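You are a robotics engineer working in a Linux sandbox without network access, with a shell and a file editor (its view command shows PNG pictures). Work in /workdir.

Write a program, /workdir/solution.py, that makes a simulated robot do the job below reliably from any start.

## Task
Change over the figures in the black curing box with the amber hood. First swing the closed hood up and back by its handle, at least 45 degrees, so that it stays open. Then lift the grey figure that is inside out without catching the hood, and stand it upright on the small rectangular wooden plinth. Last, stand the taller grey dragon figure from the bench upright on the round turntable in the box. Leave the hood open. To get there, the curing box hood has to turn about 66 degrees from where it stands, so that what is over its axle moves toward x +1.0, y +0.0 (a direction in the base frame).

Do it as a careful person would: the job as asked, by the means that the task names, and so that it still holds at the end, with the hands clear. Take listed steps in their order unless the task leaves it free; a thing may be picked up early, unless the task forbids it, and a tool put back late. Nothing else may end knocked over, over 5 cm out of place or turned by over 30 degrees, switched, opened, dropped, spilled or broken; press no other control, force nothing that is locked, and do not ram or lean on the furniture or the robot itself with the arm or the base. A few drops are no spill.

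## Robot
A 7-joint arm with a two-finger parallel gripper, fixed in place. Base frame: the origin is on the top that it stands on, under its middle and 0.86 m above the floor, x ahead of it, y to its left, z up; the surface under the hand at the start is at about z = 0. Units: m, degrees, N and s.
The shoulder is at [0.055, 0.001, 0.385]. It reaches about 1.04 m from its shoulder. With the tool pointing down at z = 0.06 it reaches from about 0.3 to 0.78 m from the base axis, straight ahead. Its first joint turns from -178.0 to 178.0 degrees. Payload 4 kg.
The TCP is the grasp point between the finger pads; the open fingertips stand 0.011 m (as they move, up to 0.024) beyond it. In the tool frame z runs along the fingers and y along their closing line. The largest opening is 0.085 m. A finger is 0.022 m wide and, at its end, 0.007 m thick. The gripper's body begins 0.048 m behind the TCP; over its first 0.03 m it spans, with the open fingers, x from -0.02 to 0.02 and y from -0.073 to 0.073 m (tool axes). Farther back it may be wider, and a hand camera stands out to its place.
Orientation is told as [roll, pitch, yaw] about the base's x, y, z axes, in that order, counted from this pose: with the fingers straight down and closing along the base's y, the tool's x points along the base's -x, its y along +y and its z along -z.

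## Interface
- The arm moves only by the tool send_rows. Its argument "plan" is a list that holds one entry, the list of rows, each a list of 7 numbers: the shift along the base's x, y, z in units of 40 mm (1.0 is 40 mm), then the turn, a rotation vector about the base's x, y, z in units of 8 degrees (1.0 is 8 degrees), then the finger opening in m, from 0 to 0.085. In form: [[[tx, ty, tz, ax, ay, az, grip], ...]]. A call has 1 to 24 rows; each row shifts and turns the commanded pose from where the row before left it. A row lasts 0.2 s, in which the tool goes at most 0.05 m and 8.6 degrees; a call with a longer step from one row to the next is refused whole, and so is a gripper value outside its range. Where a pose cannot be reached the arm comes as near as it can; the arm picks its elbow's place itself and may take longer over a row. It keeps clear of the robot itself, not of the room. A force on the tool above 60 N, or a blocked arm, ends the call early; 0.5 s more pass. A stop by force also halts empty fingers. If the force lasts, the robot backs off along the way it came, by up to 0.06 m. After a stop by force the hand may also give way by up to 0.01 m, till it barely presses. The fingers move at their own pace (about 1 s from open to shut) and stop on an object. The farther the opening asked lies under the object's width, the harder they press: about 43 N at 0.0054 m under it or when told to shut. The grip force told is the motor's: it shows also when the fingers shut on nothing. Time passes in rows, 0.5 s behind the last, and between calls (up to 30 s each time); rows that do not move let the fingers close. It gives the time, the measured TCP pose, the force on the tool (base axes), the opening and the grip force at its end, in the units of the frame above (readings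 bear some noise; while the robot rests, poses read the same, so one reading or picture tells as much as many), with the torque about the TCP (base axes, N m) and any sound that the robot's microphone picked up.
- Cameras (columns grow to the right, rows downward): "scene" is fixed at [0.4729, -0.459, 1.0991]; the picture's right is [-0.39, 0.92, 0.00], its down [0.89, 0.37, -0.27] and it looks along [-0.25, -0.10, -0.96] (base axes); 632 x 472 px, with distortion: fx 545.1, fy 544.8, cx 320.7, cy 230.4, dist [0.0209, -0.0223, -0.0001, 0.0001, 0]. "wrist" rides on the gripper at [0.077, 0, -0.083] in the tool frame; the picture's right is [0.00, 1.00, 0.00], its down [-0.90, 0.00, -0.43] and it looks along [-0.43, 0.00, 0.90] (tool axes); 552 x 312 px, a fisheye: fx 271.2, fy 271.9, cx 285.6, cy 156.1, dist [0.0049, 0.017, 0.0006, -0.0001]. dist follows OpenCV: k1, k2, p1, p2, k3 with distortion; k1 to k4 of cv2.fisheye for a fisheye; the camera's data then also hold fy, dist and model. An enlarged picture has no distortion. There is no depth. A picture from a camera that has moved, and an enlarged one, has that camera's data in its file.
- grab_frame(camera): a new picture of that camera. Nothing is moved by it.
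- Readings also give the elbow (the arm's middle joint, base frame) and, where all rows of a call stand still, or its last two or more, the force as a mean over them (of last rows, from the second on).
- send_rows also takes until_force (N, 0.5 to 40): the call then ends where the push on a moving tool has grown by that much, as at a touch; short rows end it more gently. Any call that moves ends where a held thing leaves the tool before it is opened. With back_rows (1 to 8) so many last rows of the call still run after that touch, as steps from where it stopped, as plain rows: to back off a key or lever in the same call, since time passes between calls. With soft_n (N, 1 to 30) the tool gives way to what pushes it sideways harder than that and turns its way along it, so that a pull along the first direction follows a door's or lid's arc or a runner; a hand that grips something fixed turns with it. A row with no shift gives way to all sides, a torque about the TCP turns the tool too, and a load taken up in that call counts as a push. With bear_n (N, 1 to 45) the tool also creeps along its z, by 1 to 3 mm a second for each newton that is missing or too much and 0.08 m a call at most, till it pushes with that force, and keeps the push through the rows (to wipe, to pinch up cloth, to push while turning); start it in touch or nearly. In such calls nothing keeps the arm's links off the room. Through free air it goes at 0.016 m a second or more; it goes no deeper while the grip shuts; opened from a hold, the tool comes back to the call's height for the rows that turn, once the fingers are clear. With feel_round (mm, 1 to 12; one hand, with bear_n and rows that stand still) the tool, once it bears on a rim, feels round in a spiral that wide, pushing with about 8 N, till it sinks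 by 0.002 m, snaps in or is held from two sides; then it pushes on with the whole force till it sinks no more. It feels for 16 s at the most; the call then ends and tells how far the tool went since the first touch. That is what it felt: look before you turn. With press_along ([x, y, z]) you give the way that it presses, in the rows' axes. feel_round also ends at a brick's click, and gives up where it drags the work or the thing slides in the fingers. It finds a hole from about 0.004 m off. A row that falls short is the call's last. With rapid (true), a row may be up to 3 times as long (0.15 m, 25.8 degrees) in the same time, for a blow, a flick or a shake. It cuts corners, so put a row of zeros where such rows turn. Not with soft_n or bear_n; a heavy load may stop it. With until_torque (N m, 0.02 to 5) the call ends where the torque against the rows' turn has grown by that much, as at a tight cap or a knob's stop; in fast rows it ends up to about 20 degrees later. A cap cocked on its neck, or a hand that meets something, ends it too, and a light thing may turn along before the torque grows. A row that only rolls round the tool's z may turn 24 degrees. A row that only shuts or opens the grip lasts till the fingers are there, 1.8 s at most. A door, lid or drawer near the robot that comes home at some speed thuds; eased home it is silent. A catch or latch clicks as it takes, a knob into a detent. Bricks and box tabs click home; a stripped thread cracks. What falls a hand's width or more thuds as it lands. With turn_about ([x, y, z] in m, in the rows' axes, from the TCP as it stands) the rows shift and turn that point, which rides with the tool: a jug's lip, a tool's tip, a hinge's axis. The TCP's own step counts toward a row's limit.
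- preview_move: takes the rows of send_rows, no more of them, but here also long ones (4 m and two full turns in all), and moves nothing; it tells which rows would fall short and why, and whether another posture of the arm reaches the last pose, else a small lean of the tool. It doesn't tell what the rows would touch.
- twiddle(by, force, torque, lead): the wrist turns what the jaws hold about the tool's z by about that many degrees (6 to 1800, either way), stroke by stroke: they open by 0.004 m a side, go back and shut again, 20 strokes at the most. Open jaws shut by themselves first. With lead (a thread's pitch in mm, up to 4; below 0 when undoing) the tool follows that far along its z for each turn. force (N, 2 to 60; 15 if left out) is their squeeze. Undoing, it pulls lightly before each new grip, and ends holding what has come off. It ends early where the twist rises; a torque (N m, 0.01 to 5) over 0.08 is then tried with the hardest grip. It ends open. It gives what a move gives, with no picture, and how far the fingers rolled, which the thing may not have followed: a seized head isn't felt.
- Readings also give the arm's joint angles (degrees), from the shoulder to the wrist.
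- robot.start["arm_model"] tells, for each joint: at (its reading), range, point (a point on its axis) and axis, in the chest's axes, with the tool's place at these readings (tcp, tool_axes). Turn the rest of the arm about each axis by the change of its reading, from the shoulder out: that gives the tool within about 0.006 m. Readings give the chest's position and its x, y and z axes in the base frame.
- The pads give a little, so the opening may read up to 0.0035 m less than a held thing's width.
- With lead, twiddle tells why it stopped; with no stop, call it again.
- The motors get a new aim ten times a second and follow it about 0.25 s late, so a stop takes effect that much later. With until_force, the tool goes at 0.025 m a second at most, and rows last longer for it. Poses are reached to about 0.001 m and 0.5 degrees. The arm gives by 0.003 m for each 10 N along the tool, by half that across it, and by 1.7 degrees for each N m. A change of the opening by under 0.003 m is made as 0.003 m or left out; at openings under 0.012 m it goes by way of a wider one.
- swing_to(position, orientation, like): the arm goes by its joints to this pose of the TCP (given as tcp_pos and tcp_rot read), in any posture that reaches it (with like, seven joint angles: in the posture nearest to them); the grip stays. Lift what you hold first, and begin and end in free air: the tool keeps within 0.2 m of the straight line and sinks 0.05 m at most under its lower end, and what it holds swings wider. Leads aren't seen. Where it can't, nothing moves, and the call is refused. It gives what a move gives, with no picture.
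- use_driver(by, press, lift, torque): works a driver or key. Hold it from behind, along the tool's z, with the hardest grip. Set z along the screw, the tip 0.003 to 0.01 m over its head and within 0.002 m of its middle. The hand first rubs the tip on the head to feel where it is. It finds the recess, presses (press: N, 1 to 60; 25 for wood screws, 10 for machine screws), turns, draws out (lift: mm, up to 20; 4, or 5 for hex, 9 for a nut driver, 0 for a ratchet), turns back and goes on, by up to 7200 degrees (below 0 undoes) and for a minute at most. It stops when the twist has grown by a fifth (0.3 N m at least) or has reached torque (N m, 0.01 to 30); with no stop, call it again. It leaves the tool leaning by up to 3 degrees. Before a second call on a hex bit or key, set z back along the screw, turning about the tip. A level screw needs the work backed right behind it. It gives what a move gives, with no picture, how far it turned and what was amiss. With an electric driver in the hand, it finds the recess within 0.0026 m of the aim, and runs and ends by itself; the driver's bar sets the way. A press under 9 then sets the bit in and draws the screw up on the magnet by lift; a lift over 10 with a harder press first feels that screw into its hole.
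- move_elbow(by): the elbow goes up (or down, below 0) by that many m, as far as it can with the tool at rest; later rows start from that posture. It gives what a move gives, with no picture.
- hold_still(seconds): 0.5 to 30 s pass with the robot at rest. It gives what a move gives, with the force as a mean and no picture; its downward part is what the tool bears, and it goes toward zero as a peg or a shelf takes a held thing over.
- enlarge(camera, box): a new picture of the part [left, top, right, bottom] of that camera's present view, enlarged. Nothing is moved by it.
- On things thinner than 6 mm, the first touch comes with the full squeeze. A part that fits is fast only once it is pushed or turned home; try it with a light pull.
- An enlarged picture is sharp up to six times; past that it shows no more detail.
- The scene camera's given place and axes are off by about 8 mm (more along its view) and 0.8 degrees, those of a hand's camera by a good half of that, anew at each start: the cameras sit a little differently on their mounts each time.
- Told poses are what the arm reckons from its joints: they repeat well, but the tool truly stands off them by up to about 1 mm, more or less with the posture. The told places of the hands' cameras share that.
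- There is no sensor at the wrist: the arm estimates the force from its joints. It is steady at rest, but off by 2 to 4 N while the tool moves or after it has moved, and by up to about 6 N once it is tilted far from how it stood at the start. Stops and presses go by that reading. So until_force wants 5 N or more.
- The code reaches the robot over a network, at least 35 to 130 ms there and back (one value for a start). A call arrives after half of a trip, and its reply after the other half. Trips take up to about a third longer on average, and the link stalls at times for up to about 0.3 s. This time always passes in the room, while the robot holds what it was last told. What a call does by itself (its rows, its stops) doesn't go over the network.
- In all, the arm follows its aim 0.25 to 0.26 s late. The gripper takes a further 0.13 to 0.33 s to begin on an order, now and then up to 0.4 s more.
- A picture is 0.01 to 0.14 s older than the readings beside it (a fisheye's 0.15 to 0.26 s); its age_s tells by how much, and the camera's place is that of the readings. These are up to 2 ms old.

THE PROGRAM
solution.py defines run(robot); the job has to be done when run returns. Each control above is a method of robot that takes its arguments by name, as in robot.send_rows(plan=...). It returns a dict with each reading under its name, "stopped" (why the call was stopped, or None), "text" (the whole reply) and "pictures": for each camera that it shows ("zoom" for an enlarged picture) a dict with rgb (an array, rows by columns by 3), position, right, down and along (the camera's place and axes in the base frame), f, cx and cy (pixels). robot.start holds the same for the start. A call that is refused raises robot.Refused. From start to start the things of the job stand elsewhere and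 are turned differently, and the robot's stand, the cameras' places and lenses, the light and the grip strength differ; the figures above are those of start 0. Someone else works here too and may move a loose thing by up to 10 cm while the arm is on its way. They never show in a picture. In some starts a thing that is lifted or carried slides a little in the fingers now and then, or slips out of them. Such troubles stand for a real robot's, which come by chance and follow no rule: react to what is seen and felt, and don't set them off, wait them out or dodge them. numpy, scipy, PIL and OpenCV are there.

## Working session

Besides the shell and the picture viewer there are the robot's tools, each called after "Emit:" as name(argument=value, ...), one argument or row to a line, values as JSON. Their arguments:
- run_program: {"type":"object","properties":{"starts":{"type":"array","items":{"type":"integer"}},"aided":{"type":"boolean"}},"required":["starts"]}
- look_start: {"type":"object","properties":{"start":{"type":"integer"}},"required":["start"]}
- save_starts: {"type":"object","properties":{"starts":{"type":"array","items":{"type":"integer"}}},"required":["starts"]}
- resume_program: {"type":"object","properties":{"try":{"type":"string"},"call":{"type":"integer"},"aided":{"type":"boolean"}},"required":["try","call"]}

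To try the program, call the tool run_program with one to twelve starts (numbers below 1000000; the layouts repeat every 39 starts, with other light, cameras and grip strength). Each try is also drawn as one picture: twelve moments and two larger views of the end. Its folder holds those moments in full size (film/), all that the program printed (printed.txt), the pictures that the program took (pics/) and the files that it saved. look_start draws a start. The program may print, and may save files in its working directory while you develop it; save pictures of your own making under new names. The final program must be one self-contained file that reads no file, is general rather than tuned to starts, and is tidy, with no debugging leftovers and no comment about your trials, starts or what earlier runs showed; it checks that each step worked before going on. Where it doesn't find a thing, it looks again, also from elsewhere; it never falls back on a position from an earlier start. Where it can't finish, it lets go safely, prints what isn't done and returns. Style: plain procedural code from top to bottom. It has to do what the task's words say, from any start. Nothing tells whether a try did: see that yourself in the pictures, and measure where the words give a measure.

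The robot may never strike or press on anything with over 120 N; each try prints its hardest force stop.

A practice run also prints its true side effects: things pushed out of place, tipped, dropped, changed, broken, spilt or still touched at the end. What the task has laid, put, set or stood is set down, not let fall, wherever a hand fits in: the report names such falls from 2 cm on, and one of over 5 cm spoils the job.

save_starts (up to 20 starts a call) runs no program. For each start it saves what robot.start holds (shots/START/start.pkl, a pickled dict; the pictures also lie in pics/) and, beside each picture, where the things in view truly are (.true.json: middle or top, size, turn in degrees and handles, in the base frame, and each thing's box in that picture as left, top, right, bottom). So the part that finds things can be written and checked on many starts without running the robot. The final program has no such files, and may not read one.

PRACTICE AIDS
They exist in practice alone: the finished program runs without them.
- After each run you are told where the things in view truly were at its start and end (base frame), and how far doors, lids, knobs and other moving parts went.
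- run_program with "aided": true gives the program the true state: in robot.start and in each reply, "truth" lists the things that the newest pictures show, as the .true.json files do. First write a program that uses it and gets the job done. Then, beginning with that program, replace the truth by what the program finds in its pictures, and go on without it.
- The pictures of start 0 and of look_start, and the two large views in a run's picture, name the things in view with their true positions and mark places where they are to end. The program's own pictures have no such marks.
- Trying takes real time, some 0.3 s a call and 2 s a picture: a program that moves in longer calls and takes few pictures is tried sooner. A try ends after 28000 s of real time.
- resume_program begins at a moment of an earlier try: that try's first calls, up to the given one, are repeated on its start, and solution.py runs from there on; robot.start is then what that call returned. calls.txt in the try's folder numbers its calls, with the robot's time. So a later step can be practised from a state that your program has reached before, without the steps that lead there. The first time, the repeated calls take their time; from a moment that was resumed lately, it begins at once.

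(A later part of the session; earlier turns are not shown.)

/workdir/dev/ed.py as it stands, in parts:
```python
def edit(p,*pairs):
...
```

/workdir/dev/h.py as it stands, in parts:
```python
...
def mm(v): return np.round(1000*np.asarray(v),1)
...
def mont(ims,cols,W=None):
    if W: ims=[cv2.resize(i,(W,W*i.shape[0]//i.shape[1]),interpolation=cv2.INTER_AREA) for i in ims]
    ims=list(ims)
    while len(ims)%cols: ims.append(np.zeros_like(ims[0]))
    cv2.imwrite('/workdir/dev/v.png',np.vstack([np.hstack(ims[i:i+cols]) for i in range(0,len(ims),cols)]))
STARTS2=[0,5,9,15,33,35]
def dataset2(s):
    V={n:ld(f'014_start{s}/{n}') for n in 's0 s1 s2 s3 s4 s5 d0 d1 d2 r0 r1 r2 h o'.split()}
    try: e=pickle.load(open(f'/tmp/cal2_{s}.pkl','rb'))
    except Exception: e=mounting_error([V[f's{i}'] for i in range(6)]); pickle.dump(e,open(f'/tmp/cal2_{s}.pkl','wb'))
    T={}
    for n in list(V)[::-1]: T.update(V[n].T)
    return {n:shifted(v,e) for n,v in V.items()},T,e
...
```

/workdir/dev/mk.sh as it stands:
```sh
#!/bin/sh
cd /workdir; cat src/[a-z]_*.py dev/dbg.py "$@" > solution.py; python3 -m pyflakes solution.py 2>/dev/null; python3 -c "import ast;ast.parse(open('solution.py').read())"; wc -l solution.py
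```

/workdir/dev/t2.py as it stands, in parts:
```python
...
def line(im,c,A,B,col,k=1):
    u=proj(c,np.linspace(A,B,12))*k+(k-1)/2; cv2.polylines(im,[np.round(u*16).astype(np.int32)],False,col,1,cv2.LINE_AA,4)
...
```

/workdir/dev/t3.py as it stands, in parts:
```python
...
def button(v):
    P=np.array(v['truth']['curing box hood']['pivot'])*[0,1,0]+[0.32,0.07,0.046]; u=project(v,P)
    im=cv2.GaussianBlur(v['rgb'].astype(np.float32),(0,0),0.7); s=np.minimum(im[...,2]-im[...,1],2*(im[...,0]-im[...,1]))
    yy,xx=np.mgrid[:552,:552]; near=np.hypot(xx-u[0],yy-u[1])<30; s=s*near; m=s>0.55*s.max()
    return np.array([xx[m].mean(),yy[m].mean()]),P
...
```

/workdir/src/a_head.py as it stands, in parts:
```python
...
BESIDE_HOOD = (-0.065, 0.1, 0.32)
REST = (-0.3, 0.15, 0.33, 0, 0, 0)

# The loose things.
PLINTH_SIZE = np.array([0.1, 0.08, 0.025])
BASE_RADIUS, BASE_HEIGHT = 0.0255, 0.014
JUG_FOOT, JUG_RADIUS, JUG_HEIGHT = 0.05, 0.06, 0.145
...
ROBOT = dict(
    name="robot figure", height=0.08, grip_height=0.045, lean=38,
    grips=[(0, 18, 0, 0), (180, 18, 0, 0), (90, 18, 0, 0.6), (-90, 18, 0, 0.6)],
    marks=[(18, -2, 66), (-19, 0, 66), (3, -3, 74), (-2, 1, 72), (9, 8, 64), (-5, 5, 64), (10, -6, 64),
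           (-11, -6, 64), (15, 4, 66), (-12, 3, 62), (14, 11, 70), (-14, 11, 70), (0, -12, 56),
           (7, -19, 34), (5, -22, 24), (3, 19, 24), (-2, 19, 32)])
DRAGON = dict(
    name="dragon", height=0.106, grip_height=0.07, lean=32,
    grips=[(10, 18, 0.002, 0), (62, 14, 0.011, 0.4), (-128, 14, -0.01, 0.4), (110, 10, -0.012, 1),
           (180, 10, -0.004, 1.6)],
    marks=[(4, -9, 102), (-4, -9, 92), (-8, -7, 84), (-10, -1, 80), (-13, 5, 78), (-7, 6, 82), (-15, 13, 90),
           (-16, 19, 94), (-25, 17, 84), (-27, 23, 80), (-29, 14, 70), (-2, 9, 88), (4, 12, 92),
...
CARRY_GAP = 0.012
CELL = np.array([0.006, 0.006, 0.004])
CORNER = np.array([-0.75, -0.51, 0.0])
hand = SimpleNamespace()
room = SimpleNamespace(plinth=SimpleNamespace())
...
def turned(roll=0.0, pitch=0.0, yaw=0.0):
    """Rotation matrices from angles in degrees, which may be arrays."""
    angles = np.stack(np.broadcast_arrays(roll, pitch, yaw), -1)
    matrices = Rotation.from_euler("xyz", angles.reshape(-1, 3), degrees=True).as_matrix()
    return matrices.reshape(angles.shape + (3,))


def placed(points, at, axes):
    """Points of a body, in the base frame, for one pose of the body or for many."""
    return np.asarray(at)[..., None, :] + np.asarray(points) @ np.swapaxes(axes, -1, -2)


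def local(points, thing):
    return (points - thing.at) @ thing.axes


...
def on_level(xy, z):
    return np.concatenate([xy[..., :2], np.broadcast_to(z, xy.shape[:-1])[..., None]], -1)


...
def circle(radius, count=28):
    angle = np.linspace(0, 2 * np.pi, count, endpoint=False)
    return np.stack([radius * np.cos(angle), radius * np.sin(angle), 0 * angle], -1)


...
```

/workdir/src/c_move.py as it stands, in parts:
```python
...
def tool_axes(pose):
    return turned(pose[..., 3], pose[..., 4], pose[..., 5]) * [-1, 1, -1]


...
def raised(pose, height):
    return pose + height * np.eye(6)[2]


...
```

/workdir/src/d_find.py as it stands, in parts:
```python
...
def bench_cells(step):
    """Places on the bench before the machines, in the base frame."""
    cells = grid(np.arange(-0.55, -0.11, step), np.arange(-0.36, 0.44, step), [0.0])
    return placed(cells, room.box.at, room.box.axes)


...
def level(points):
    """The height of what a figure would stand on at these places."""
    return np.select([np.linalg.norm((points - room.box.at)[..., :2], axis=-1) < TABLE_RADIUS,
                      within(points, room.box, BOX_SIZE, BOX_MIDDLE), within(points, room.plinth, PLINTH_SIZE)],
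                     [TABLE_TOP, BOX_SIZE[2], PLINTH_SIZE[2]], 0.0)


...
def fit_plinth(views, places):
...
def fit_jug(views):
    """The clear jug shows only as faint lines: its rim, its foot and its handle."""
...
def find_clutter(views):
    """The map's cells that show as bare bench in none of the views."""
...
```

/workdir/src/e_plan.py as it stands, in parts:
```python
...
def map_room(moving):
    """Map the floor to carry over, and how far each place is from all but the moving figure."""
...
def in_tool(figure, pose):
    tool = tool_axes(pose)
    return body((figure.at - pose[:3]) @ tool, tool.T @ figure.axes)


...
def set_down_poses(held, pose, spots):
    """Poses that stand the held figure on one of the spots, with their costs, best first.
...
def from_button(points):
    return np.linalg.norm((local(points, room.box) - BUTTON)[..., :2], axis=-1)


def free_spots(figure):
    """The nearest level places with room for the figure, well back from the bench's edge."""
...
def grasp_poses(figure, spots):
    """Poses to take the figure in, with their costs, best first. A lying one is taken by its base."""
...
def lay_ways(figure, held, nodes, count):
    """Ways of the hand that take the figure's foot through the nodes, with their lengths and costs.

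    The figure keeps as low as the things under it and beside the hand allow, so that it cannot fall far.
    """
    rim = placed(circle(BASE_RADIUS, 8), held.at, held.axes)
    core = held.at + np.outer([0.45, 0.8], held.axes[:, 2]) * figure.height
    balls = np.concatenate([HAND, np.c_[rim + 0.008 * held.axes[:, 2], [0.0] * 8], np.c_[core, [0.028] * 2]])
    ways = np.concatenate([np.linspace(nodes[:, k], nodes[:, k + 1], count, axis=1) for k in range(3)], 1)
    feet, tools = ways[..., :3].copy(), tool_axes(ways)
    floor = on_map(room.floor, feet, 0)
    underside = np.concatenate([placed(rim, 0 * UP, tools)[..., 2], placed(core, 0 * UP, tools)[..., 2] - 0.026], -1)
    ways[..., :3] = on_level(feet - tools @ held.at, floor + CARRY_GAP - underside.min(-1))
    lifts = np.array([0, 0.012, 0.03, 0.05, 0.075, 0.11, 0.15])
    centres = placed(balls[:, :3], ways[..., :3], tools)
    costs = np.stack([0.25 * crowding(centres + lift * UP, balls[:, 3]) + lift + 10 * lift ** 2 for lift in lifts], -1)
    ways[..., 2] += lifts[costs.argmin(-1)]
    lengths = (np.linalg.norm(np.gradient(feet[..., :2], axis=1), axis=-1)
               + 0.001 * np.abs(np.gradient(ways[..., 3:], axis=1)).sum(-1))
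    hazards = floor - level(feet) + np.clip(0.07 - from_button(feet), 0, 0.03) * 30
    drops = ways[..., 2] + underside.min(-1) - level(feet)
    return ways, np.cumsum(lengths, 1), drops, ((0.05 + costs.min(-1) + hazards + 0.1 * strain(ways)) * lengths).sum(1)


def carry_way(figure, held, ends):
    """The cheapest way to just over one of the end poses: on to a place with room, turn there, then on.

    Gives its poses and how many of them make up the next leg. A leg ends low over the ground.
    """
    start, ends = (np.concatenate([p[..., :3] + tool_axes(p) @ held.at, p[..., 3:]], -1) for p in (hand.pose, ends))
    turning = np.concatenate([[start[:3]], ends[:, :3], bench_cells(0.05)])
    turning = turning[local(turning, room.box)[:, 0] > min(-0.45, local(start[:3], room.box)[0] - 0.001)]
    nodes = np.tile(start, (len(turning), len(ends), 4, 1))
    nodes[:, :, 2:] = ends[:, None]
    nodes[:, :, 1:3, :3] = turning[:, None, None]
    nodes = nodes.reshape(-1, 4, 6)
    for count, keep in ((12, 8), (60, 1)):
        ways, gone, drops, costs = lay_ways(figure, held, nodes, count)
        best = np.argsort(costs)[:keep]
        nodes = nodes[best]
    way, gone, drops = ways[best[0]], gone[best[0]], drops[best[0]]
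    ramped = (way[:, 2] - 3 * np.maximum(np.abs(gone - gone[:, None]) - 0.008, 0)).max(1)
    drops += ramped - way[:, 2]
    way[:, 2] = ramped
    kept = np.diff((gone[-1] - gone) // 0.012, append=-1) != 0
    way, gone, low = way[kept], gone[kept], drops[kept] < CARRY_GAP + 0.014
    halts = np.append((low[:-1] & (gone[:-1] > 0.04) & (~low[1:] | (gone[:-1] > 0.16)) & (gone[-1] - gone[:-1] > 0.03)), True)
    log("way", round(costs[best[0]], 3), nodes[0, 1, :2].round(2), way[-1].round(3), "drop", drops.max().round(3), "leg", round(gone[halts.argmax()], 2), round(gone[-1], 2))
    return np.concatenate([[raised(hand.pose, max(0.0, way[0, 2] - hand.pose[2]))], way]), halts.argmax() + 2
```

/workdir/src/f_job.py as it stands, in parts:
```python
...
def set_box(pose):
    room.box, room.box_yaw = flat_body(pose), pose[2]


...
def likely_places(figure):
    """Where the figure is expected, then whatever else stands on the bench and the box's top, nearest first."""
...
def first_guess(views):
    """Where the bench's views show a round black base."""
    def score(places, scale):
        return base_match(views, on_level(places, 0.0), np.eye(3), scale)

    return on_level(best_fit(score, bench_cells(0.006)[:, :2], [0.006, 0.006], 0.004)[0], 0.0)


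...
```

```bash
cd /workdir; cat src/f_job.py; cat dev/h.py dev/t11.py dev/ed.py
```

```text
# ---------------------------------------------------------------- the job

def box_pose(pose):
    return pose_of(room.box.at + room.box.axes @ pose[:3], np.add(pose[3:], room.box_yaw * UP))


def is_at(pose, slack=0.005):
    gap = np.abs(hand.pose - pose)
    return gap[:3].max() < slack and gap[3:].max() < 4


def high(pose):
    return raised(pose, max(0.0, TRAVEL_HEIGHT - pose[2]))


def travel_way(pose):
    """Up, across and down. Wide turns are made upright over the middle of the bench."""
    way = [high(hand.pose), high(pose), pose]
    if abs(pose[5] - hand.pose[5]) > 100:
        way[1:1] = [np.r_[box_pose(REST)[:5], yaw] for yaw in (hand.pose[5], pose[5])]
    return way


def travel(pose):
    for _ in range(2):
        if not move(*travel_way(pose)):
            return
    raise RuntimeError("the arm's way is blocked")


def in_reach(poses):
    poses = np.array([hand.pose, *poses])
    poses = poses[np.unique(np.linspace(0, len(poses) - 1, 25).round().astype(int))]
    return "every row is in reach" in hand.robot.preview_move(plan=[rows_along(poses)])["text"]


def look_from(poses):
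    views = []
    for pose in poses:
        travel(box_pose(pose))
        views.append(take_view())
    return views


def set_box(pose):
    room.box, room.box_yaw = flat_body(pose), pose[2]


def rough_box():
    """Look for the box with the scene camera, then with the wrist camera from round the robot."""
    rows, columns = hand.robot.start["pictures"]["scene"]["rgb"].shape[:2]
    for swing in (0, -35, -35, 35, 35, 35, 35):
        if swing:
            toward = bearing(hand.pose) + swing
            move(pose_of(turned(yaw=toward) @ [0.42, 0, 0.5], [0, -10, toward + 15]))
        scene = make_view(hand.robot.enlarge(camera="scene", box=[0, 0, columns, rows])["pictures"]["zoom"])
        found = spot_box(scene) or spot_box(take_view())
        if found:
            return found[0]
    raise RuntimeError("the curing box was not found")


def find_box():
    """Place the box exactly, and learn from the same views how the wrist camera sits."""
    for _ in range(2):
        rough = rough_box()
        set_box(rough)
        hand.lens.error = np.zeros(6)
        views = look_from(BENCH_LOOKS + BOX_LOOKS)
        hand.lens.error = mounting_error(views)
        pose, rating = fit_box([shifted(view, hand.lens.error) for view in views], rough)
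        log("box", pose.round(3), round(rating, 2), (hand.lens.error * 1000).round())
        if rating > 0.6:
            return set_box(pose)
    raise RuntimeError("the curing box was not seen clearly")


def hood_is_open():
    for poses in ([HOOD_LOOK], [BOX_LOOKS[-1], BENCH_LOOKS[-1], HOOD_LOOK]):
        room.hood_angle, rating = fit_hood(look_from(poses))
        log("hood", round(room.hood_angle, 1), round(rating, 2))
        if rating > 0.45:
            return room.hood_angle > HOOD_OPEN
    raise RuntimeError("the hood was not seen clearly")


def handle_pose(angle):
    """The hand comes from the side, so that one attitude serves the whole swing."""
    tool = room.box.axes @ turned(pitch=-22) @ turned(roll=-41) @ turned(yaw=90) * [-1, 1, -1]
    bar = room.box.at + room.box.axes @ (HINGE + turned(pitch=angle) @ (HANDLE - HINGE))
    return backed(pose_of(bar, angles_of(tool)), 0.015)


def open_hood():
    for _ in range(4):
        if hood_is_open():
            return
        angle = room.hood_angle if room.hood_angle > 3 else 0.0
        grasp = handle_pose(angle)
        hand.grip = 0.028
        travel(backed(grasp, 0.075))
        move(grasp, step=0.01, until_force=8)
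        if is_at(grasp):
            set_grip(0.0)
            if 0.003 < hand.width < 0.012:
                move(*[handle_pose(a) for a in np.linspace(angle, HOOD_SWING, 25)[1:]])
            set_grip(0.018)
        move(backed(hand.pose, 0.06), step=0.015)
        move(np.r_[room.box.at + room.box.axes @ BESIDE_HOOD, grasp[3:]])
        set_grip(OPEN)
    if not hood_is_open():
        raise RuntimeError("the hood would not open")


def survey_bench():
    """Find the plinth, the jug and the small things in the way, and give the views."""
    views = []
    for poses in (BENCH_LOOKS, BOX_LOOKS + [np.add(pose, [0.04, -0.04, -0.03, 0, 0, 15]) for pose in BENCH_LOOKS]):
        views += look_from(poses)
        plinth, rating = fit_plinth(views, bench_cells(0.012))
        log("plinth", plinth.at.round(3), round(rating, 2))
        if rating > 0.52:
            vars(room.plinth).update(vars(plinth))
            jug, rating = fit_jug(views)
            log("jug", jug.at.round(3), jug.axes[:2, 0].round(1), round(rating, 2))
            room.jug = jug if rating > 0.5 else None
            room.clutter = find_clutter(views)
            return views
    raise RuntimeError("the plinth was not found")


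def look_down(place):
    """Three close views from above, for stereo. Over the box they keep before the raised hood."""
    place = on_level(place, level(place))
    under_hood = within(place, room.box, BOX_SIZE, BOX_MIDDLE) * np.clip(local(place, room.box)[0] + 0.06, 0, 0.1)
    views = []
    for offset in circle(0.033, 3):
        travel(pose_above(place - under_hood * room.box.axes[:, 0]) + np.r_[offset, 0, 0, 0])
        views.append(take_view(place + 0.03 * UP, 0.14))
    return views


def likely_places(figure):
    """Where the figure is expected, then whatever else stands on the bench and the box's top, nearest first."""
    expected = spine(figure)[1]
    cells = np.concatenate([map_cells()[1][room.clutter], placed(grid([-0.12, 0], [-0.05, 0.05], [0.0]).repeat(20, 0),
                                                                 room.box.at, room.box.axes)])
    cells = cells[local(cells, room.box)[:, 0] > -0.5]
    places = [expected]
    for _ in range(14):
        cells = cells[np.linalg.norm((cells - places[-1])[:, :2], axis=1) > 0.06]
        if not len(cells):
            break
        nearest = cells[np.linalg.norm(cells - expected, axis=1).argmin()]
        places.append(cells[np.linalg.norm(cells - nearest, axis=1) < 0.06].mean(0))
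    return places


def find_figure(figure, places):
    """Look at these places in turn until the figure is seen. Says whether it was."""
    for place in places:
        views = look_down(place)
        follow_plinth(views)
        found = fit_figure(figure, views, place)
        if found and np.linalg.norm((found.at - place)[:2]) > 0.055:
            found = fit_figure(figure, look_down(found.at), found.at)
        if found:
            vars(figure).update(vars(found))
            return True
    return False


def first_guess(views):
    """Where the bench's views show a round black base."""
    def score(places, scale):
        return base_match(views, on_level(places, 0.0), np.eye(3), scale)

    return on_level(best_fit(score, bench_cells(0.006)[:, :2], [0.006, 0.006], 0.004)[0], 0.0)


def has_moved(figure):
    """A last look, from the stand-off, for the rim of the figure's base."""
    view = take_view(figure.at, 0.08)
    feet = body(on_level(grid(*around(figure.at, 0.006, 0.001)), figure.at[2]), figure.axes)
    rating = (rim_match([view], feet, 0.0, 0.0015) + rim_match([view], feet, BASE_HEIGHT, 0.0015)).max()
    log("last look", round(rating, 2))
    return rating < 0.15


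def is_holding():
    return hand.grip == 0 and hand.width > 0.004 and hand.squeeze > 5


def let_go():
    set_grip(OPEN)
    hand.load = None
    move(backed(hand.pose, STAND_OFF), step=0.015)


def pick_up(figure, spots):
    """Grip the figure. Says whether it is held."""
    poses, costs = grasp_poses(figure, spots)
    untried = (pose for pose in poses[costs < 25] if not any(
        np.abs((pose - tried) * [1000, 1000, 1000, 1, 1, 1]).max() < 10 for tried in figure.tried))
    grasp = next((pose for pose in untried if in_reach(travel_way(way_in(pose)[0]) + way_in(pose))), None)
    if grasp is None:
        raise RuntimeError(f"there is no room to take the {figure.name}")
    log("grasp", grasp.round(3), "rel", round((np.degrees(np.arctan2(figure.axes[1, 0], figure.axes[0, 0])) - grasp[5] + 180) % 360 - 180), costs[:2].round(2), costs[[np.array_equal(p, grasp) for p in poses]].round(2))
    travel(way_in(grasp)[0])
    if move(backed(grasp, STAND_OFF), step=0.02) or has_moved(figure):
        return False
    figure.tried.append(grasp)
    move(grasp, step=0.008, until_force=7)
    if is_at(grasp):
        figure.last_seen = take_view(), body(figure.at, figure.axes)
        log("pregrip", figure.name, figure.at.round(4), figure.axes.round(3))
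        set_grip(0.0)
        log("closed", hand.width, hand.squeeze)
        if is_holding():
            hand.load = figure
            return True
    let_go()
    return False


def touch_down(height):
    """Lower the hand until what it holds bears on something, which is expected at this height."""
    for _ in range(2):
        move(raised(hand.pose, height - hand.pose[2] - 0.06), step=0.0025, until_force=6)
        log("touch", round(1000 * (hand.pose[2] - height)), hand.width)
        if hand.pose[2] < height + 0.005 or not is_holding():
            break


def carry(figure, spots):
    """Carry the gripped figure to one of the spots, leg by leg, and set it down.

    If it has shifted much in the fingers, it is set down nearby, to be gripped anew.
    """
    held = gripped = in_tool(figure, hand.pose)
    move(raised(hand.pose, CARRY_GAP), step=0.006)
    for legs_left in range(14, -1, -1):
        view = take_view()
        vars(figure).update(vars(in_room(held, hand.pose)))
        log("at", hand.pose.round(3), hand.width, round(hand.squeeze))
        if not is_holding():
            return let_go()
        recognised = follow_held(figure, view)
        held = in_tool(figure, hand.pose)
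        slide = local(np.zeros(3), held)[2] - local(np.zeros(3), gripped)[2]
        if spots is None and (not recognised or slide > 0.016 or held.axes[:, 2] @ gripped.axes[:, 2] < 0.94):
            spots = free_spots(figure)
            log("loose grip", round(slide, 3), spots[:1].round(2))
        if figure.goal is room.plinth and follow_plinth([view]):
            map_room(figure)
        ends = set_down_poses(held, hand.pose, figure.goal.at[None] if spots is None else spots)[0]
        gaps = np.abs(ends[:8] - hand.pose)
        there = (gaps[:, :2].max(1) < (0.005 if spots is None else 0.02)) & (gaps[:, 3:].max(1) < 9)
        if there.any() or not legs_left:
            break
        ways = (carry_way(figure, held, ends[k:k + 2]) for k in range(0, 24, 2))
        leg = next((way[:count] for way, count in ways if in_reach(way)), None)
        if leg is None:
            break
        move(*leg, step=0.02)
    touch_down(ends[there.argmax(), 2] if there.any() else hand.pose[2] - figure.at[2] + level(figure.at))
    figure.tried.clear()
    let_go()


def follow_plinth(views):
    """Says whether these views show that the plinth has been moved, and notes its new place."""
    plinth, rating = fit_plinth(views, grid(*around(room.plinth.at, 0.11, 0.012), [0.0]))
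    moved = rating > 0.55 and np.linalg.norm(plinth.at - room.plinth.at) > 0.006
    if rating > 0.4: log("  plinth now", (1000 * (plinth.at - room.plinth.at)).round(), round(rating, 2))
    if moved:
        vars(room.plinth).update(vars(plinth))
    return moved


def is_placed(figure):
    return is_standing(figure) and np.linalg.norm((figure.at - figure.goal.at)[:2]) < 0.015


def put_in_place(figure):
    """Move the figure until a look shows it upright in its place. If it has fallen, stand it up first."""
    for _ in range(8):
        if not find_figure(figure, likely_places(figure)):
            raise RuntimeError(f"the {figure.name} was not found")
        if is_placed(figure):
            return
        map_room(figure)
        spots = None if is_standing(figure) else free_spots(figure)
        if pick_up(figure, figure.goal.at[None] if spots is None else spots):
            carry(figure, spots)
            if is_placed(figure) and find_figure(figure, [figure.at]) and is_placed(figure):
                return
        survey_bench()
    raise RuntimeError(f"the {figure.name} could not be set in its place")


def run(robot):
    begin(robot)
    to_do = ["open the hood", "stand the robot figure on the plinth", "stand the dragon on the turntable"]
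    try:
        find_box()
        open_hood()
        to_do.pop(0)
        views = survey_bench()
        robot_figure = SimpleNamespace(**ROBOT, at=room.box.at, axes=np.eye(3), goal=room.plinth, tried=[])
        dragon = SimpleNamespace(**DRAGON, at=first_guess(views), axes=np.eye(3), goal=room.box, tried=[])
        room.figures = [robot_figure, dragon]
        find_figure(dragon, likely_places(dragon))
        put_in_place(robot_figure)
        to_do.pop(0)
        survey_bench()
        put_in_place(dragon)
        to_do = ["make sure that the robot figure still stands and the hood is still open"]
        put_in_place(robot_figure)
        open_hood()
        travel(box_pose(REST))
    except (RuntimeError, robot.Refused) as problem:
        if hand.load:
            touch_down(hand.pose[2] - CARRY_GAP)
        if hand.grip == 0:
            let_go()
        print(f"Stopped, since {problem}. Not done: {'; '.join(to_do)}.")
import sys,pickle,glob,time,numpy as np,cv2
src=''.join(open(f).read() for f in sorted(glob.glob('/workdir/src/[a-z]_*.py')))
exec(compile(src,'src','exec'),globals())
log=lambda *a:None
STARTS=[0,1,3,5,9,12,14,15,26,33,35,36]
R0=np.diag([-1.,1,-1])
def ld(path):
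    r=pickle.load(open(f'/workdir/runs/{path}.pkl','rb')); v=make_view(r['pictures']['zoom']); v.T={t['name']:t for t in r.get('truth',[])}
    if 'p' in r: mask_fingers(v,r['p'],r['R'],r['width']); v.p=r['p']; v.R=r['R']
    return v
_c={}
def dataset(s):
    V={n:ld(f'011_start{s}/{n}') for n in 'v0 v1 v2 v3 h b r p d'.split()}
    try: e=pickle.load(open(f'/tmp/cal{s}.pkl','rb'))
    except Exception: e=mounting_error([V[n] for n in('v0','v1','v2','v3')]); pickle.dump(e,open(f'/tmp/cal{s}.pkl','wb'))
    T={}
    for n in ['d','p','r','b','h','v3','v2','v1','v0']: T.update(V[n].T)
    return {n:shifted(v,e) for n,v in V.items()},T,e
def mm(v): return np.round(1000*np.asarray(v),1)
def draw(v,P,col=(0,255,0),im=None):
    if im is None: im=np.ascontiguousarray((255*(v.rgb[:,:,::-1]/255.)**0.7).astype(np.uint8))
    for u in project(v,np.reshape(P,(-1,3))):
        if np.abs(u).max()<5000: cv2.circle(im,(int(round(u[0])),int(round(u[1]))),1,col,-1)
    return im
def mont(ims,cols,W=None):
    if W: ims=[cv2.resize(i,(W,W*i.shape[0]//i.shape[1]),interpolation=cv2.INTER_AREA) for i in ims]
    ims=list(ims)
    while len(ims)%cols: ims.append(np.zeros_like(ims[0]))
    cv2.imwrite('/workdir/dev/v.png',np.vstack([np.hstack(ims[i:i+cols]) for i in range(0,len(ims),cols)]))
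STARTS2=[0,5,9,15,33,35]
def dataset2(s):
    V={n:ld(f'014_start{s}/{n}') for n in 's0 s1 s2 s3 s4 s5 d0 d1 d2 r0 r1 r2 h o'.split()}
    try: e=pickle.load(open(f'/tmp/cal2_{s}.pkl','rb'))
    except Exception: e=mounting_error([V[f's{i}'] for i in range(6)]); pickle.dump(e,open(f'/tmp/cal2_{s}.pkl','wb'))
    T={}
    for n in list(V)[::-1]: T.update(V[n].T)
    return {n:shifted(v,e) for n,v in V.items()},T,e
def ldz(run,n):
    r=pickle.load(open(f'/workdir/runs/{run}/z{n:03d}.pkl','rb')); v=shifted(make_view(r['pictures']['zoom']),r['err']); v.T={t['name']:t for t in r.get('truth',[])}
    mask_fingers(v,r['p'],r['R'],r['width']); v.p=r['p']; v.R=r['R']; v.width=r['width']
    return v
def pic(v,gamma=0.7,mask=False):
    im=np.ascontiguousarray((255*(v.rgb[:,:,::-1]/255.)**gamma).astype(np.uint8))
    if mask: im[v.hidden]=im[v.hidden]//2+np.array([60,0,0],np.uint8)
    return im
from h import *
import h
ims=[]
for s in STARTS2:
    V,T,e=dataset2(s); S=[V[f's{i}'] for i in range(4)]; y0=T['curing box hood']['pivot'][1]
    set_box(np.array([0.465,y0,0])); room.hood_angle=71.5; hand.shoulder=np.array([0.055,0,0.385]); hand.grip=0
    t=time.time(); room.plinth,q=fit_plinth(S,bench_cells(0.012)); room.jug,qj=fit_jug(S); room.clutter=find_clutter(S); c0=room.clutter.copy(); g=first_guess(S); t1=time.time()-t
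    def fig(F,n): d=T[n]; return SimpleNamespace(**F,at=np.r_[d['centre'][:2],d['foot_top_z'][0]],axes=turned(yaw=d['yaw']),failed=[])
    room.figures=[fig(ROBOT,'raw robot casting'),fig(DRAGON,'raw dragon casting')]
    print(s,'pl',round(q,2),'jug',room.jug.axes[:2,0].round(1),round(qj,2),'guess',mm(g-room.figures[1].at),round(t1,1))
    for F in room.figures:
        t=time.time(); map_room(F); t1=time.time(); P,C=grasp_poses(F,goal_of(F)); t2=time.time(); hand.pose=P[0]; held=in_tool(F,P[0]); E,CE=set_down_poses(held,P[0],goal_of(F)); hand.pose=raised(P[0],CARRY_GAP); way=carry_way(F,held,E[:3]); t3=time.time()
        foot=way[:,:3]+tool_axes(way)@held.at
        print('   ',F.name[:3],'grasp',P[0,4:].round(),'rel',round((np.degrees(np.arctan2(F.axes[1,0],F.axes[0,0]))-P[0,5]+180)%360-180),C[0].round(2),'end',way[-1,4:].round(),CE[0].round(2),'z',(foot[:,2]*1000).round().astype(int).tolist(),np.round([t1-t,t2-t1,t3-t2],1))
        top=(room.distance==0).sum(2); im=cv2.applyColorMap(np.uint8(np.clip(top*5,0,255)),cv2.COLORMAP_TURBO); im[c0&~room.clutter]//=2; im=cv2.resize(im,None,fx=2,fy=2,interpolation=0)
        px=lambda p:tuple(np.int32(((local(p,room.box)-CORNER)/CELL*2)[[1,0]]+1).tolist())
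        for f,w in zip(foot,way): cv2.circle(im,px(f),2,(255,255,255),-1); cv2.line(im,px(f),px(w[:3]+tool_axes(w)@[0.1,0,-0.1]),(200,200,200),1)
        ims.append(im); F.at=on_level(goal_of(F)[0],level(goal_of(F)[0]))
mont(ims,4)
def edit(p,*pairs):
    p='/workdir/src/'+p; s=open(p).read()
    for a,b in pairs:
        if isinstance(a,tuple):
            i=s.index(a[0]); j=s.index(a[1],i) if a[1] else len(s); s=s[:i]+b+s[j:]
        else:
            assert s.count(a)==1,(p,a,s.count(a)); s=s.replace(a,b)
    open(p,'w').write(s)
```

```bash
cd /workdir/dev; cat > t11.py <<'EOF'
from h import *
import h
ims=[]
for s in STARTS2:
    V,T,e=dataset2(s); S=[V[f's{i}'] for i in range(4)]; y0=T['curing box hood']['pivot'][1]
    set_box(np.array([0.465,y0,0])); room.hood_angle=71.5; hand.shoulder=np.array([0.055,0,0.385]); hand.grip=0
    t=time.time(); pl,q=fit_plinth(S,bench_cells(0.012)); vars(room.plinth).update(vars(pl)); room.jug,qj=fit_jug(S); room.clutter=find_clutter(S); c0=room.clutter.copy(); g=first_guess(S); t1=time.time()-t
    def fig(F,n,goal): d=T[n]; return SimpleNamespace(**F,at=np.r_[d['centre'][:2],d['foot_top_z'][0]],axes=turned(yaw=d['yaw']),tried=[],goal=goal)
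    room.figures=[fig(ROBOT,'raw robot casting',room.plinth),fig(DRAGON,'raw dragon casting',room.box)]
    print(s,'pl',round(q,2),'jug',room.jug.axes[:2,0].round(1),round(qj,2),'guess',mm(g-room.figures[1].at),round(t1,1),'places',len(likely_places(room.figures[1])))
    for F in room.figures:
        t=time.time(); map_room(F); t1=time.time(); P,C=grasp_poses(F,F.goal.at[None]); t2=time.time(); hand.pose=P[0]; held=in_tool(F,P[0]); E,CE=set_down_poses(held,P[0],F.goal.at[None]); hand.pose=raised(P[0],CARRY_GAP); way,cnt=carry_way(F,held,E[:2]); t3=time.time()
        foot=way[:,:3]+tool_axes(way)@held.at
        print('   ',F.name[:3],'grasp',P[0,4:].round(),'rel',round((np.degrees(np.arctan2(F.axes[1,0],F.axes[0,0]))-P[0,5]+180)%360-180),C[0].round(2),'end',way[-1,4:].round(),CE[0].round(2),'leg',cnt,'z',(foot[:,2]*1000).round().astype(int).tolist(),np.round([t1-t,t2-t1,t3-t2],1),'free',len(free_spots(F)),'btn',from_button(foot).min().round(3))
        top=(room.distance==0).sum(2); im=cv2.applyColorMap(np.uint8(np.clip(top*5,0,255)),cv2.COLORMAP_TURBO); im[c0&~room.clutter]//=2; im=cv2.resize(im,None,fx=2,fy=2,interpolation=0)
        px=lambda p:tuple(np.int32(((local(p,room.box)-CORNER)/CELL*2)[[1,0]]+1).tolist())
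        for f,w in zip(foot,way): cv2.circle(im,px(f),2,(255,255,255),-1); cv2.line(im,px(f),px(w[:3]+tool_axes(w)@[0.1,0,-0.1]),(200,200,200),1)
        for f in free_spots(F): cv2.circle(im,px(f),2,(0,255,0),-1)
        ims.append(im); F.at=on_level(F.goal.at,level(F.goal.at))
mont(ims,4)
EOF
python3 t11.py 2>&1 | cut -c1-330
```

```text
0 pl 0.79 jug [-0. -1.] 0.8 guess [1.2 0.6 0. ] 1.7 places 15
    rob grasp [-38. -20.] rel -176 1.85 end [-38. -20.] 1.81 leg 15 z [60, 60, 60, 60, 60, 60, 60, 60, 60, 60, 60, 52, 52, 52, 52, 52, 52, 52, 52, 52, 52, 22, 12, 12, 12, 12, 12, 12, 12, 12, 37, 37, 37, 37, 37, 37, 37, 37, 37] [0.3 0.1 0.3] free 20 btn 0.081
    dra grasp [-32. 104.] rel 22 2.93 end [-32. -21.] 1.74 leg 9 z [24, 24, 24, 24, 24, 12, 12, 12, 12, 35, 62, 62, 62, 67, 87, 87, 87, 87, 87, 87, 87, 87, 72, 95, 135, 135, 135, 127, 102, 72, 72, 60, 60, 52, 60, 60, 60, 60, 60, 60, 60, 60, 60] [0.3 0.1 0.3] free 20 btn 0.067
5 pl 0.8 jug [-0. -1.] 0.8 guess [-1.3 -0.4  0. ] 1.6 places 15
    rob grasp [-38.  -4.] rel -88 2.18 end [-38. -19.] 1.57 leg 15 z [60, 60, 60, 60, 60, 60, 60, 60, 60, 60, 60, 52, 52, 52, 52, 52, 52, 52, 52, 52, 52, 52, 52, 31, 12, 12, 37, 37, 37, 37, 37, 37, 37, 37, 37] [0.3 0.1 0.3] free 20 btn 0.078
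    dra grasp [-32. 256.] rel 109 4.51 end [-32.  -9.] 2.23 leg 16 z [24, 24, 49, 49, 67, 67, 67, 87, 87, 87, 67, 67, 67, 37, 37, 12, 12, 12, 12, 12, 12, 12, 12, 12, 12, 12, 12, 12, 12, 12, 12, 12, 12, 24, 42, 62, 62, 62, 62, 62, 46, 42, 42, 42, 42, 42, 42, 42, 42, 26, 24, 24, 21, 12, 12, 19, 59, 62, 84, 87, 87, 87, 63, 72, 64, 
9 pl 0.68 jug [ 0. -1.] 0.8 guess [2.5 0.7 0. ] 1.6 places 15
    rob grasp [-38. -12.] rel 12 2.37 end [-38. -12.] 1.97 leg 15 z [60, 60, 60, 60, 60, 60, 60, 60, 60, 60, 59, 52, 52, 52, 52, 52, 52, 52, 52, 52, 42, 28, 12, 12, 12, 12, 12, 12, 12, 12, 12, 12, 12, 24, 24, 24, 33, 37, 37, 37, 37, 37, 37, 37, 37, 37] [0.2 0.1 0.3] free 20 btn 0.076
    dra grasp [-32. -28.] rel -178 2.57 end [-32. -28.] 0.94 leg 12 z [60, 60, 60, 60, 60, 60, 49, 12, 12, 12, 12, 12, 38, 52, 52, 52, 52, 52, 52, 52, 52, 52, 52, 60, 60, 60, 60, 60, 60, 60, 60, 60] [0.2 0.1 0.3] free 20 btn 0.075
15 pl 0.84 jug [ 0. -1.] 0.78 guess [-0.2  0.9  0. ] 1.6 places 15
    rob grasp [-38. -32.] rel -92 1.67 end [-38. -32.] 1.06 leg 16 z [60, 60, 60, 60, 60, 60, 60, 60, 60, 60, 60, 57, 52, 52, 52, 52, 60, 60, 60, 60, 52, 49, 37, 37] [0.2 0.1 0.3] free 20 btn 0.102
    dra grasp [-32.  44.] rel 112 2.46 end [-32.  -6.] 1.41 leg 22 z [27, 27, 61, 62, 60, 71, 72, 62, 60, 60, 60, 67, 97, 134, 135, 135, 135, 135, 122, 97, 61, 60, 59, 52, 60, 60, 60, 60, 60, 60, 60, 60, 60] [0.2 0.1 0.3] free 20 btn 0.07
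33 pl 0.86 jug [ 0. -1.] 0.78 guess [ 0.  -1.8  0. ] 1.6 places 15
    rob grasp [-38.   8.] rel -157 3.0 end [-38.   8.] 1.58 leg 16 z [60, 60, 60, 60, 60, 60, 60, 60, 60, 60, 60, 60, 52, 52, 52, 52, 52, 52, 52, 52, 52, 52, 16, 12, 12, 12, 12, 31, 37, 37, 37, 37, 37, 37, 37, 37] [0.2 0.1 0.3] free 20 btn 0.073
    dra grasp [-39. 260.] rel -178 4.19 end [-39.  -0.] 2.13 leg 15 z [12, 12, 12, 12, 12, 12, 12, 12, 12, 12, 12, 12, 12, 12, 12, 12, 12, 12, 12, 12, 12, 12, 12, 12, 12, 35, 52, 52, 52, 52, 52, 35, 12, 12, 16, 46, 62, 62, 62, 62, 62, 62, 62, 62, 46, 24, 24, 24, 24, 22, 12, 12, 12, 12, 13, 53, 62, 58, 42, 60, 60, 60, 60, 60, 60,
35 pl 0.87 jug [-0. -1.] 0.8 guess [-0.4  0.7  0. ] 1.6 places 15
    rob grasp [-38. -24.] rel 1 1.55 end [-38. -34.] 1.54 leg 15 z [60, 60, 60, 60, 60, 60, 60, 60, 60, 54, 52, 52, 52, 52, 52, 52, 52, 52, 52, 46, 16, 12, 12, 12, 12, 12, 16, 37, 37, 37, 37, 37, 37, 37, 37] [0.2 0.1 0.3] free 20 btn 0.093
    dra grasp [-32.  52.] rel 12 2.4 end [-32.  -3.] 2.37 leg 16 z [60, 60, 56, 14, 12, 12, 12, 12, 12, 12, 12, 12, 12, 12, 12, 12, 12, 12, 12, 12, 12, 12, 12, 12, 12, 12, 12, 12, 12, 12, 12, 12, 12, 12, 12, 12, 12, 12, 12, 22, 52, 52, 52, 52, 52, 58, 58, 58, 52, 52, 60, 60, 60, 60, 60, 60, 60, 60, 60] [0.2 0.1 0.3] free 20 btn 
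```

View /workdir/dev/v.png

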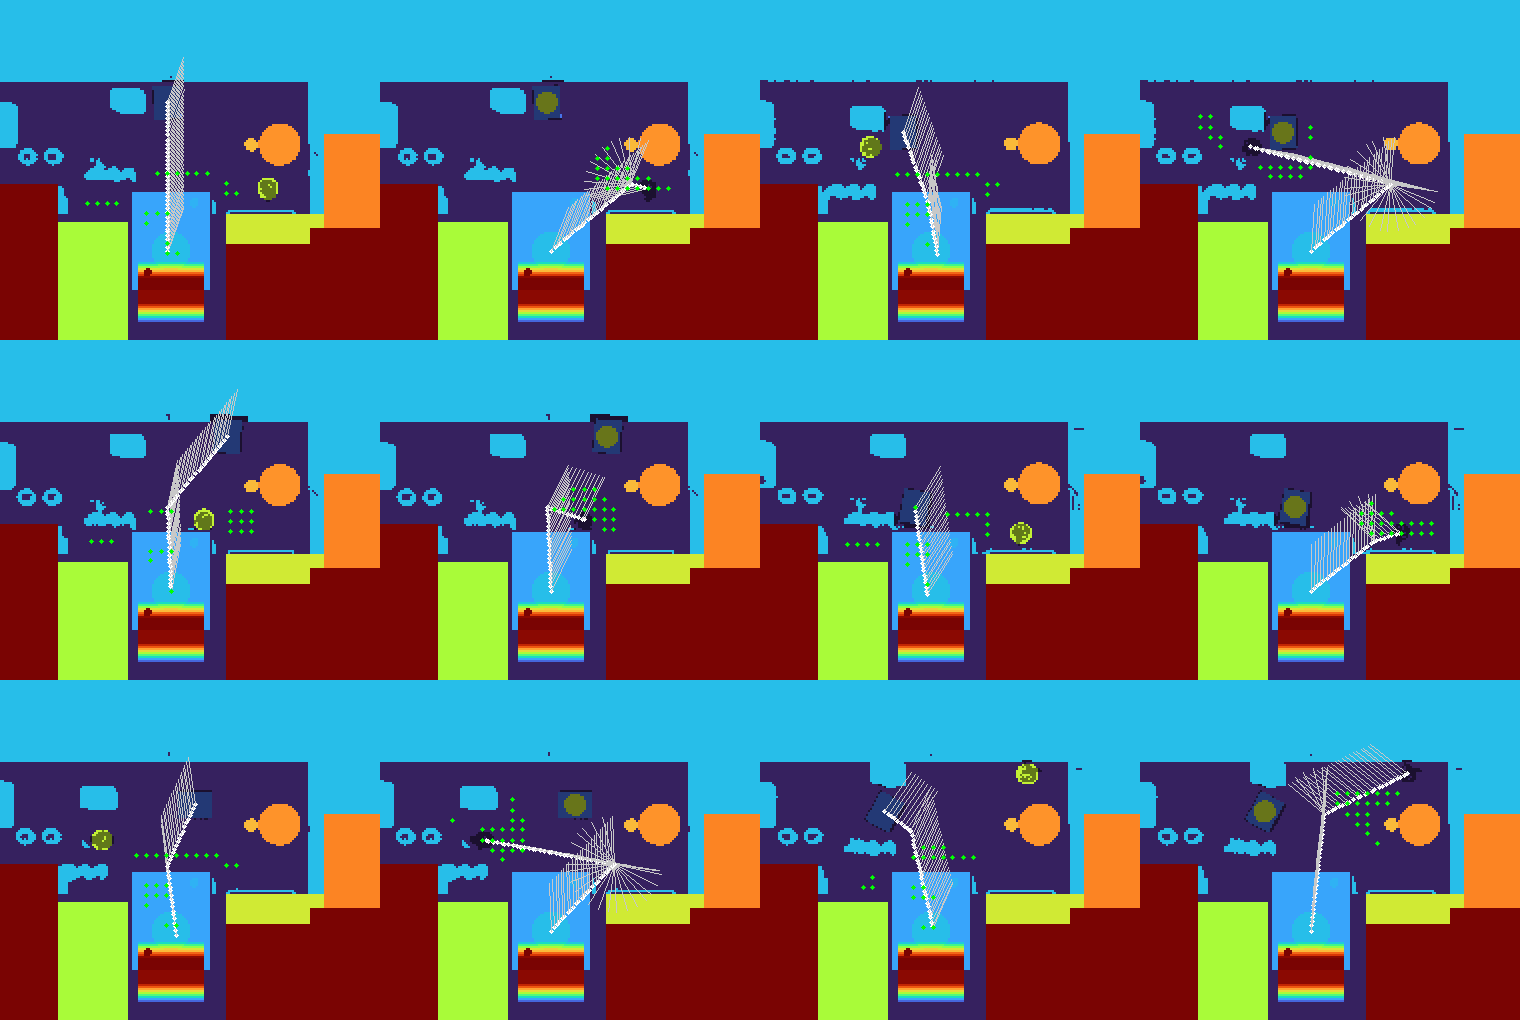

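```bash
cd /workdir; dev/mk.sh
```

```text
1170 solution.py
```

```bash
cd /workdir/dev; cat > /tmp/e.py <<'EOF'
import sys; sys.path.insert(0,'/workdir/dev')
from ed import edit
edit('e_plan.py',
("""np.linspace(nodes[:, k], nodes[:, k + 1], count, axis=1) for k in range(3)], 1)""",
 """np.linspace(nodes[:, k], nodes[:, k + 1], count, axis=1) for k in range(4)], 1)"""),
("""    nodes = np.tile(start, (len(turning), len(ends), 4, 1))
    nodes[:, :, 2:] = ends[:, None]
    nodes[:, :, 1:3, :3] = turning[:, None, None]
    nodes = nodes.reshape(-1, 4, 6)
    for count, keep in ((12, 8), (60, 1)):""",
"""    nodes = np.tile(start, (1 + len(GATES), len(turning), len(ends), 5, 1))
    nodes[..., 2:, :] = ends[:, None]
    nodes[..., 1:4, :3] = turning[:, None, None]
    nodes[1:, ..., 3, :3] = placed(GATES, room.box.at, room.box.axes)[:, None, None]
    nodes = nodes.reshape(-1, 5, 6)
    for count, keep in ((12, 16), (60, 1)):"""),
("""turn there, then on.
""","""turn there, then on.
    The last part may lead through a gate before the box.
"""),
)
edit('a_head.py',("REST = (-0.3, 0.15, 0.33, 0, 0, 0)\n","REST = (-0.3, 0.15, 0.33, 0, 0, 0)\n\n# Places before the box from which a figure can be carried in past the button.\nGATES = [(-0.225, -0.015, 0.0), (-0.225, 0.01, 0.0)]\n"))
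EOF
python3 /tmp/e.py; python3 t11.py 2>&1 | grep dra | cut -c1-420
```

```text
    dra grasp [-32. 104.] rel 22 2.93 end [-32. -21.] 1.74 leg 13 z [24, 24, 24, 12, 12, 12, 12, 12, 12, 12, 12, 12, 12, 42, 62, 62, 62, 62, 62, 62, 42, 42, 42, 42, 42, 24, 12, 12, 12, 12, 12, 12, 12, 12, 12, 12, 12, 12, 42, 52, 52, 52, 52, 52, 52, 52, 52, 52, 52, 60, 60, 60, 60, 60, 60, 60, 60, 60] [0.3 0.1 1.2] free 20 btn 0.08
    dra grasp [-32. 256.] rel 109 4.51 end [-32.  -9.] 2.23 leg 18 z [33, 33, 42, 49, 67, 78, 103, 112, 112, 112, 112, 87, 67, 41, 37, 37, 37, 12, 12, 12, 12, 12, 12, 12, 12, 12, 12, 12, 14, 24, 21, 26, 42, 42, 42, 42, 26, 12, 12, 12, 12, 12, 12, 12, 12, 12, 12, 12, 12, 12, 12, 12, 12, 12, 12, 12, 12, 12, 12, 12, 12, 12, 12, 43, 52, 52, 52, 52, 52, 52, 52, 52, 52, 52, 60, 60, 60, 60, 60, 60, 60, 60, 60] [0.2 0.1 1. ]
    dra grasp [-32. -28.] rel -178 2.57 end [-32. -28.] 0.94 leg 13 z [60, 60, 60, 27, 12, 12, 12, 12, 12, 12, 12, 12, 12, 45, 52, 52, 52, 52, 52, 52, 52, 52, 52, 52, 60, 60, 60, 60, 60, 60, 60, 60, 60] [0.2 0.1 1. ] free 20 btn 0.075
    dra grasp [-32.  44.] rel 112 2.46 end [-32.  -6.] 1.41 leg 22 z [27, 27, 61, 62, 60, 71, 72, 62, 60, 60, 60, 67, 97, 134, 135, 135, 135, 135, 122, 97, 61, 60, 59, 52, 60, 60, 60, 60, 60, 60, 60, 60, 60] [0.2 0.1 1. ] free 20 btn 0.07
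    dra grasp [-39. 260.] rel -178 4.19 end [-39.  -0.] 2.13 leg 15 z [12, 12, 12, 12, 12, 12, 12, 12, 12, 12, 12, 12, 12, 12, 12, 12, 12, 12, 12, 12, 12, 12, 12, 12, 12, 35, 52, 52, 52, 52, 52, 35, 12, 12, 16, 46, 62, 62, 62, 62, 62, 62, 62, 62, 46, 24, 24, 24, 24, 22, 12, 12, 12, 12, 13, 53, 62, 54, 23, 44, 52, 64, 64, 64, 64, 64, 64, 64, 64, 64, 62, 62, 54, 42, 52, 52, 52, 52, 52, 52, 52, 52, 52, 52, 60, 60, 60, 6
    dra grasp [-32.  52.] rel 12 2.4 end [-32.  -3.] 2.37 leg 16 z [60, 60, 47, 16, 12, 12, 12, 12, 12, 12, 12, 12, 12, 12, 12, 12, 12, 12, 12, 12, 12, 12, 12, 12, 12, 12, 12, 12, 12, 12, 12, 12, 12, 12, 12, 12, 12, 12, 40, 52, 52, 52, 52, 52, 52, 52, 52, 52, 52, 60, 60, 60, 60, 60, 60, 60, 60, 60] [0.2 0.1 1. ] free 20 btn 0.08
```

```bash
cd /workdir; dev/mk.sh
```

```text
1175 solution.py
```

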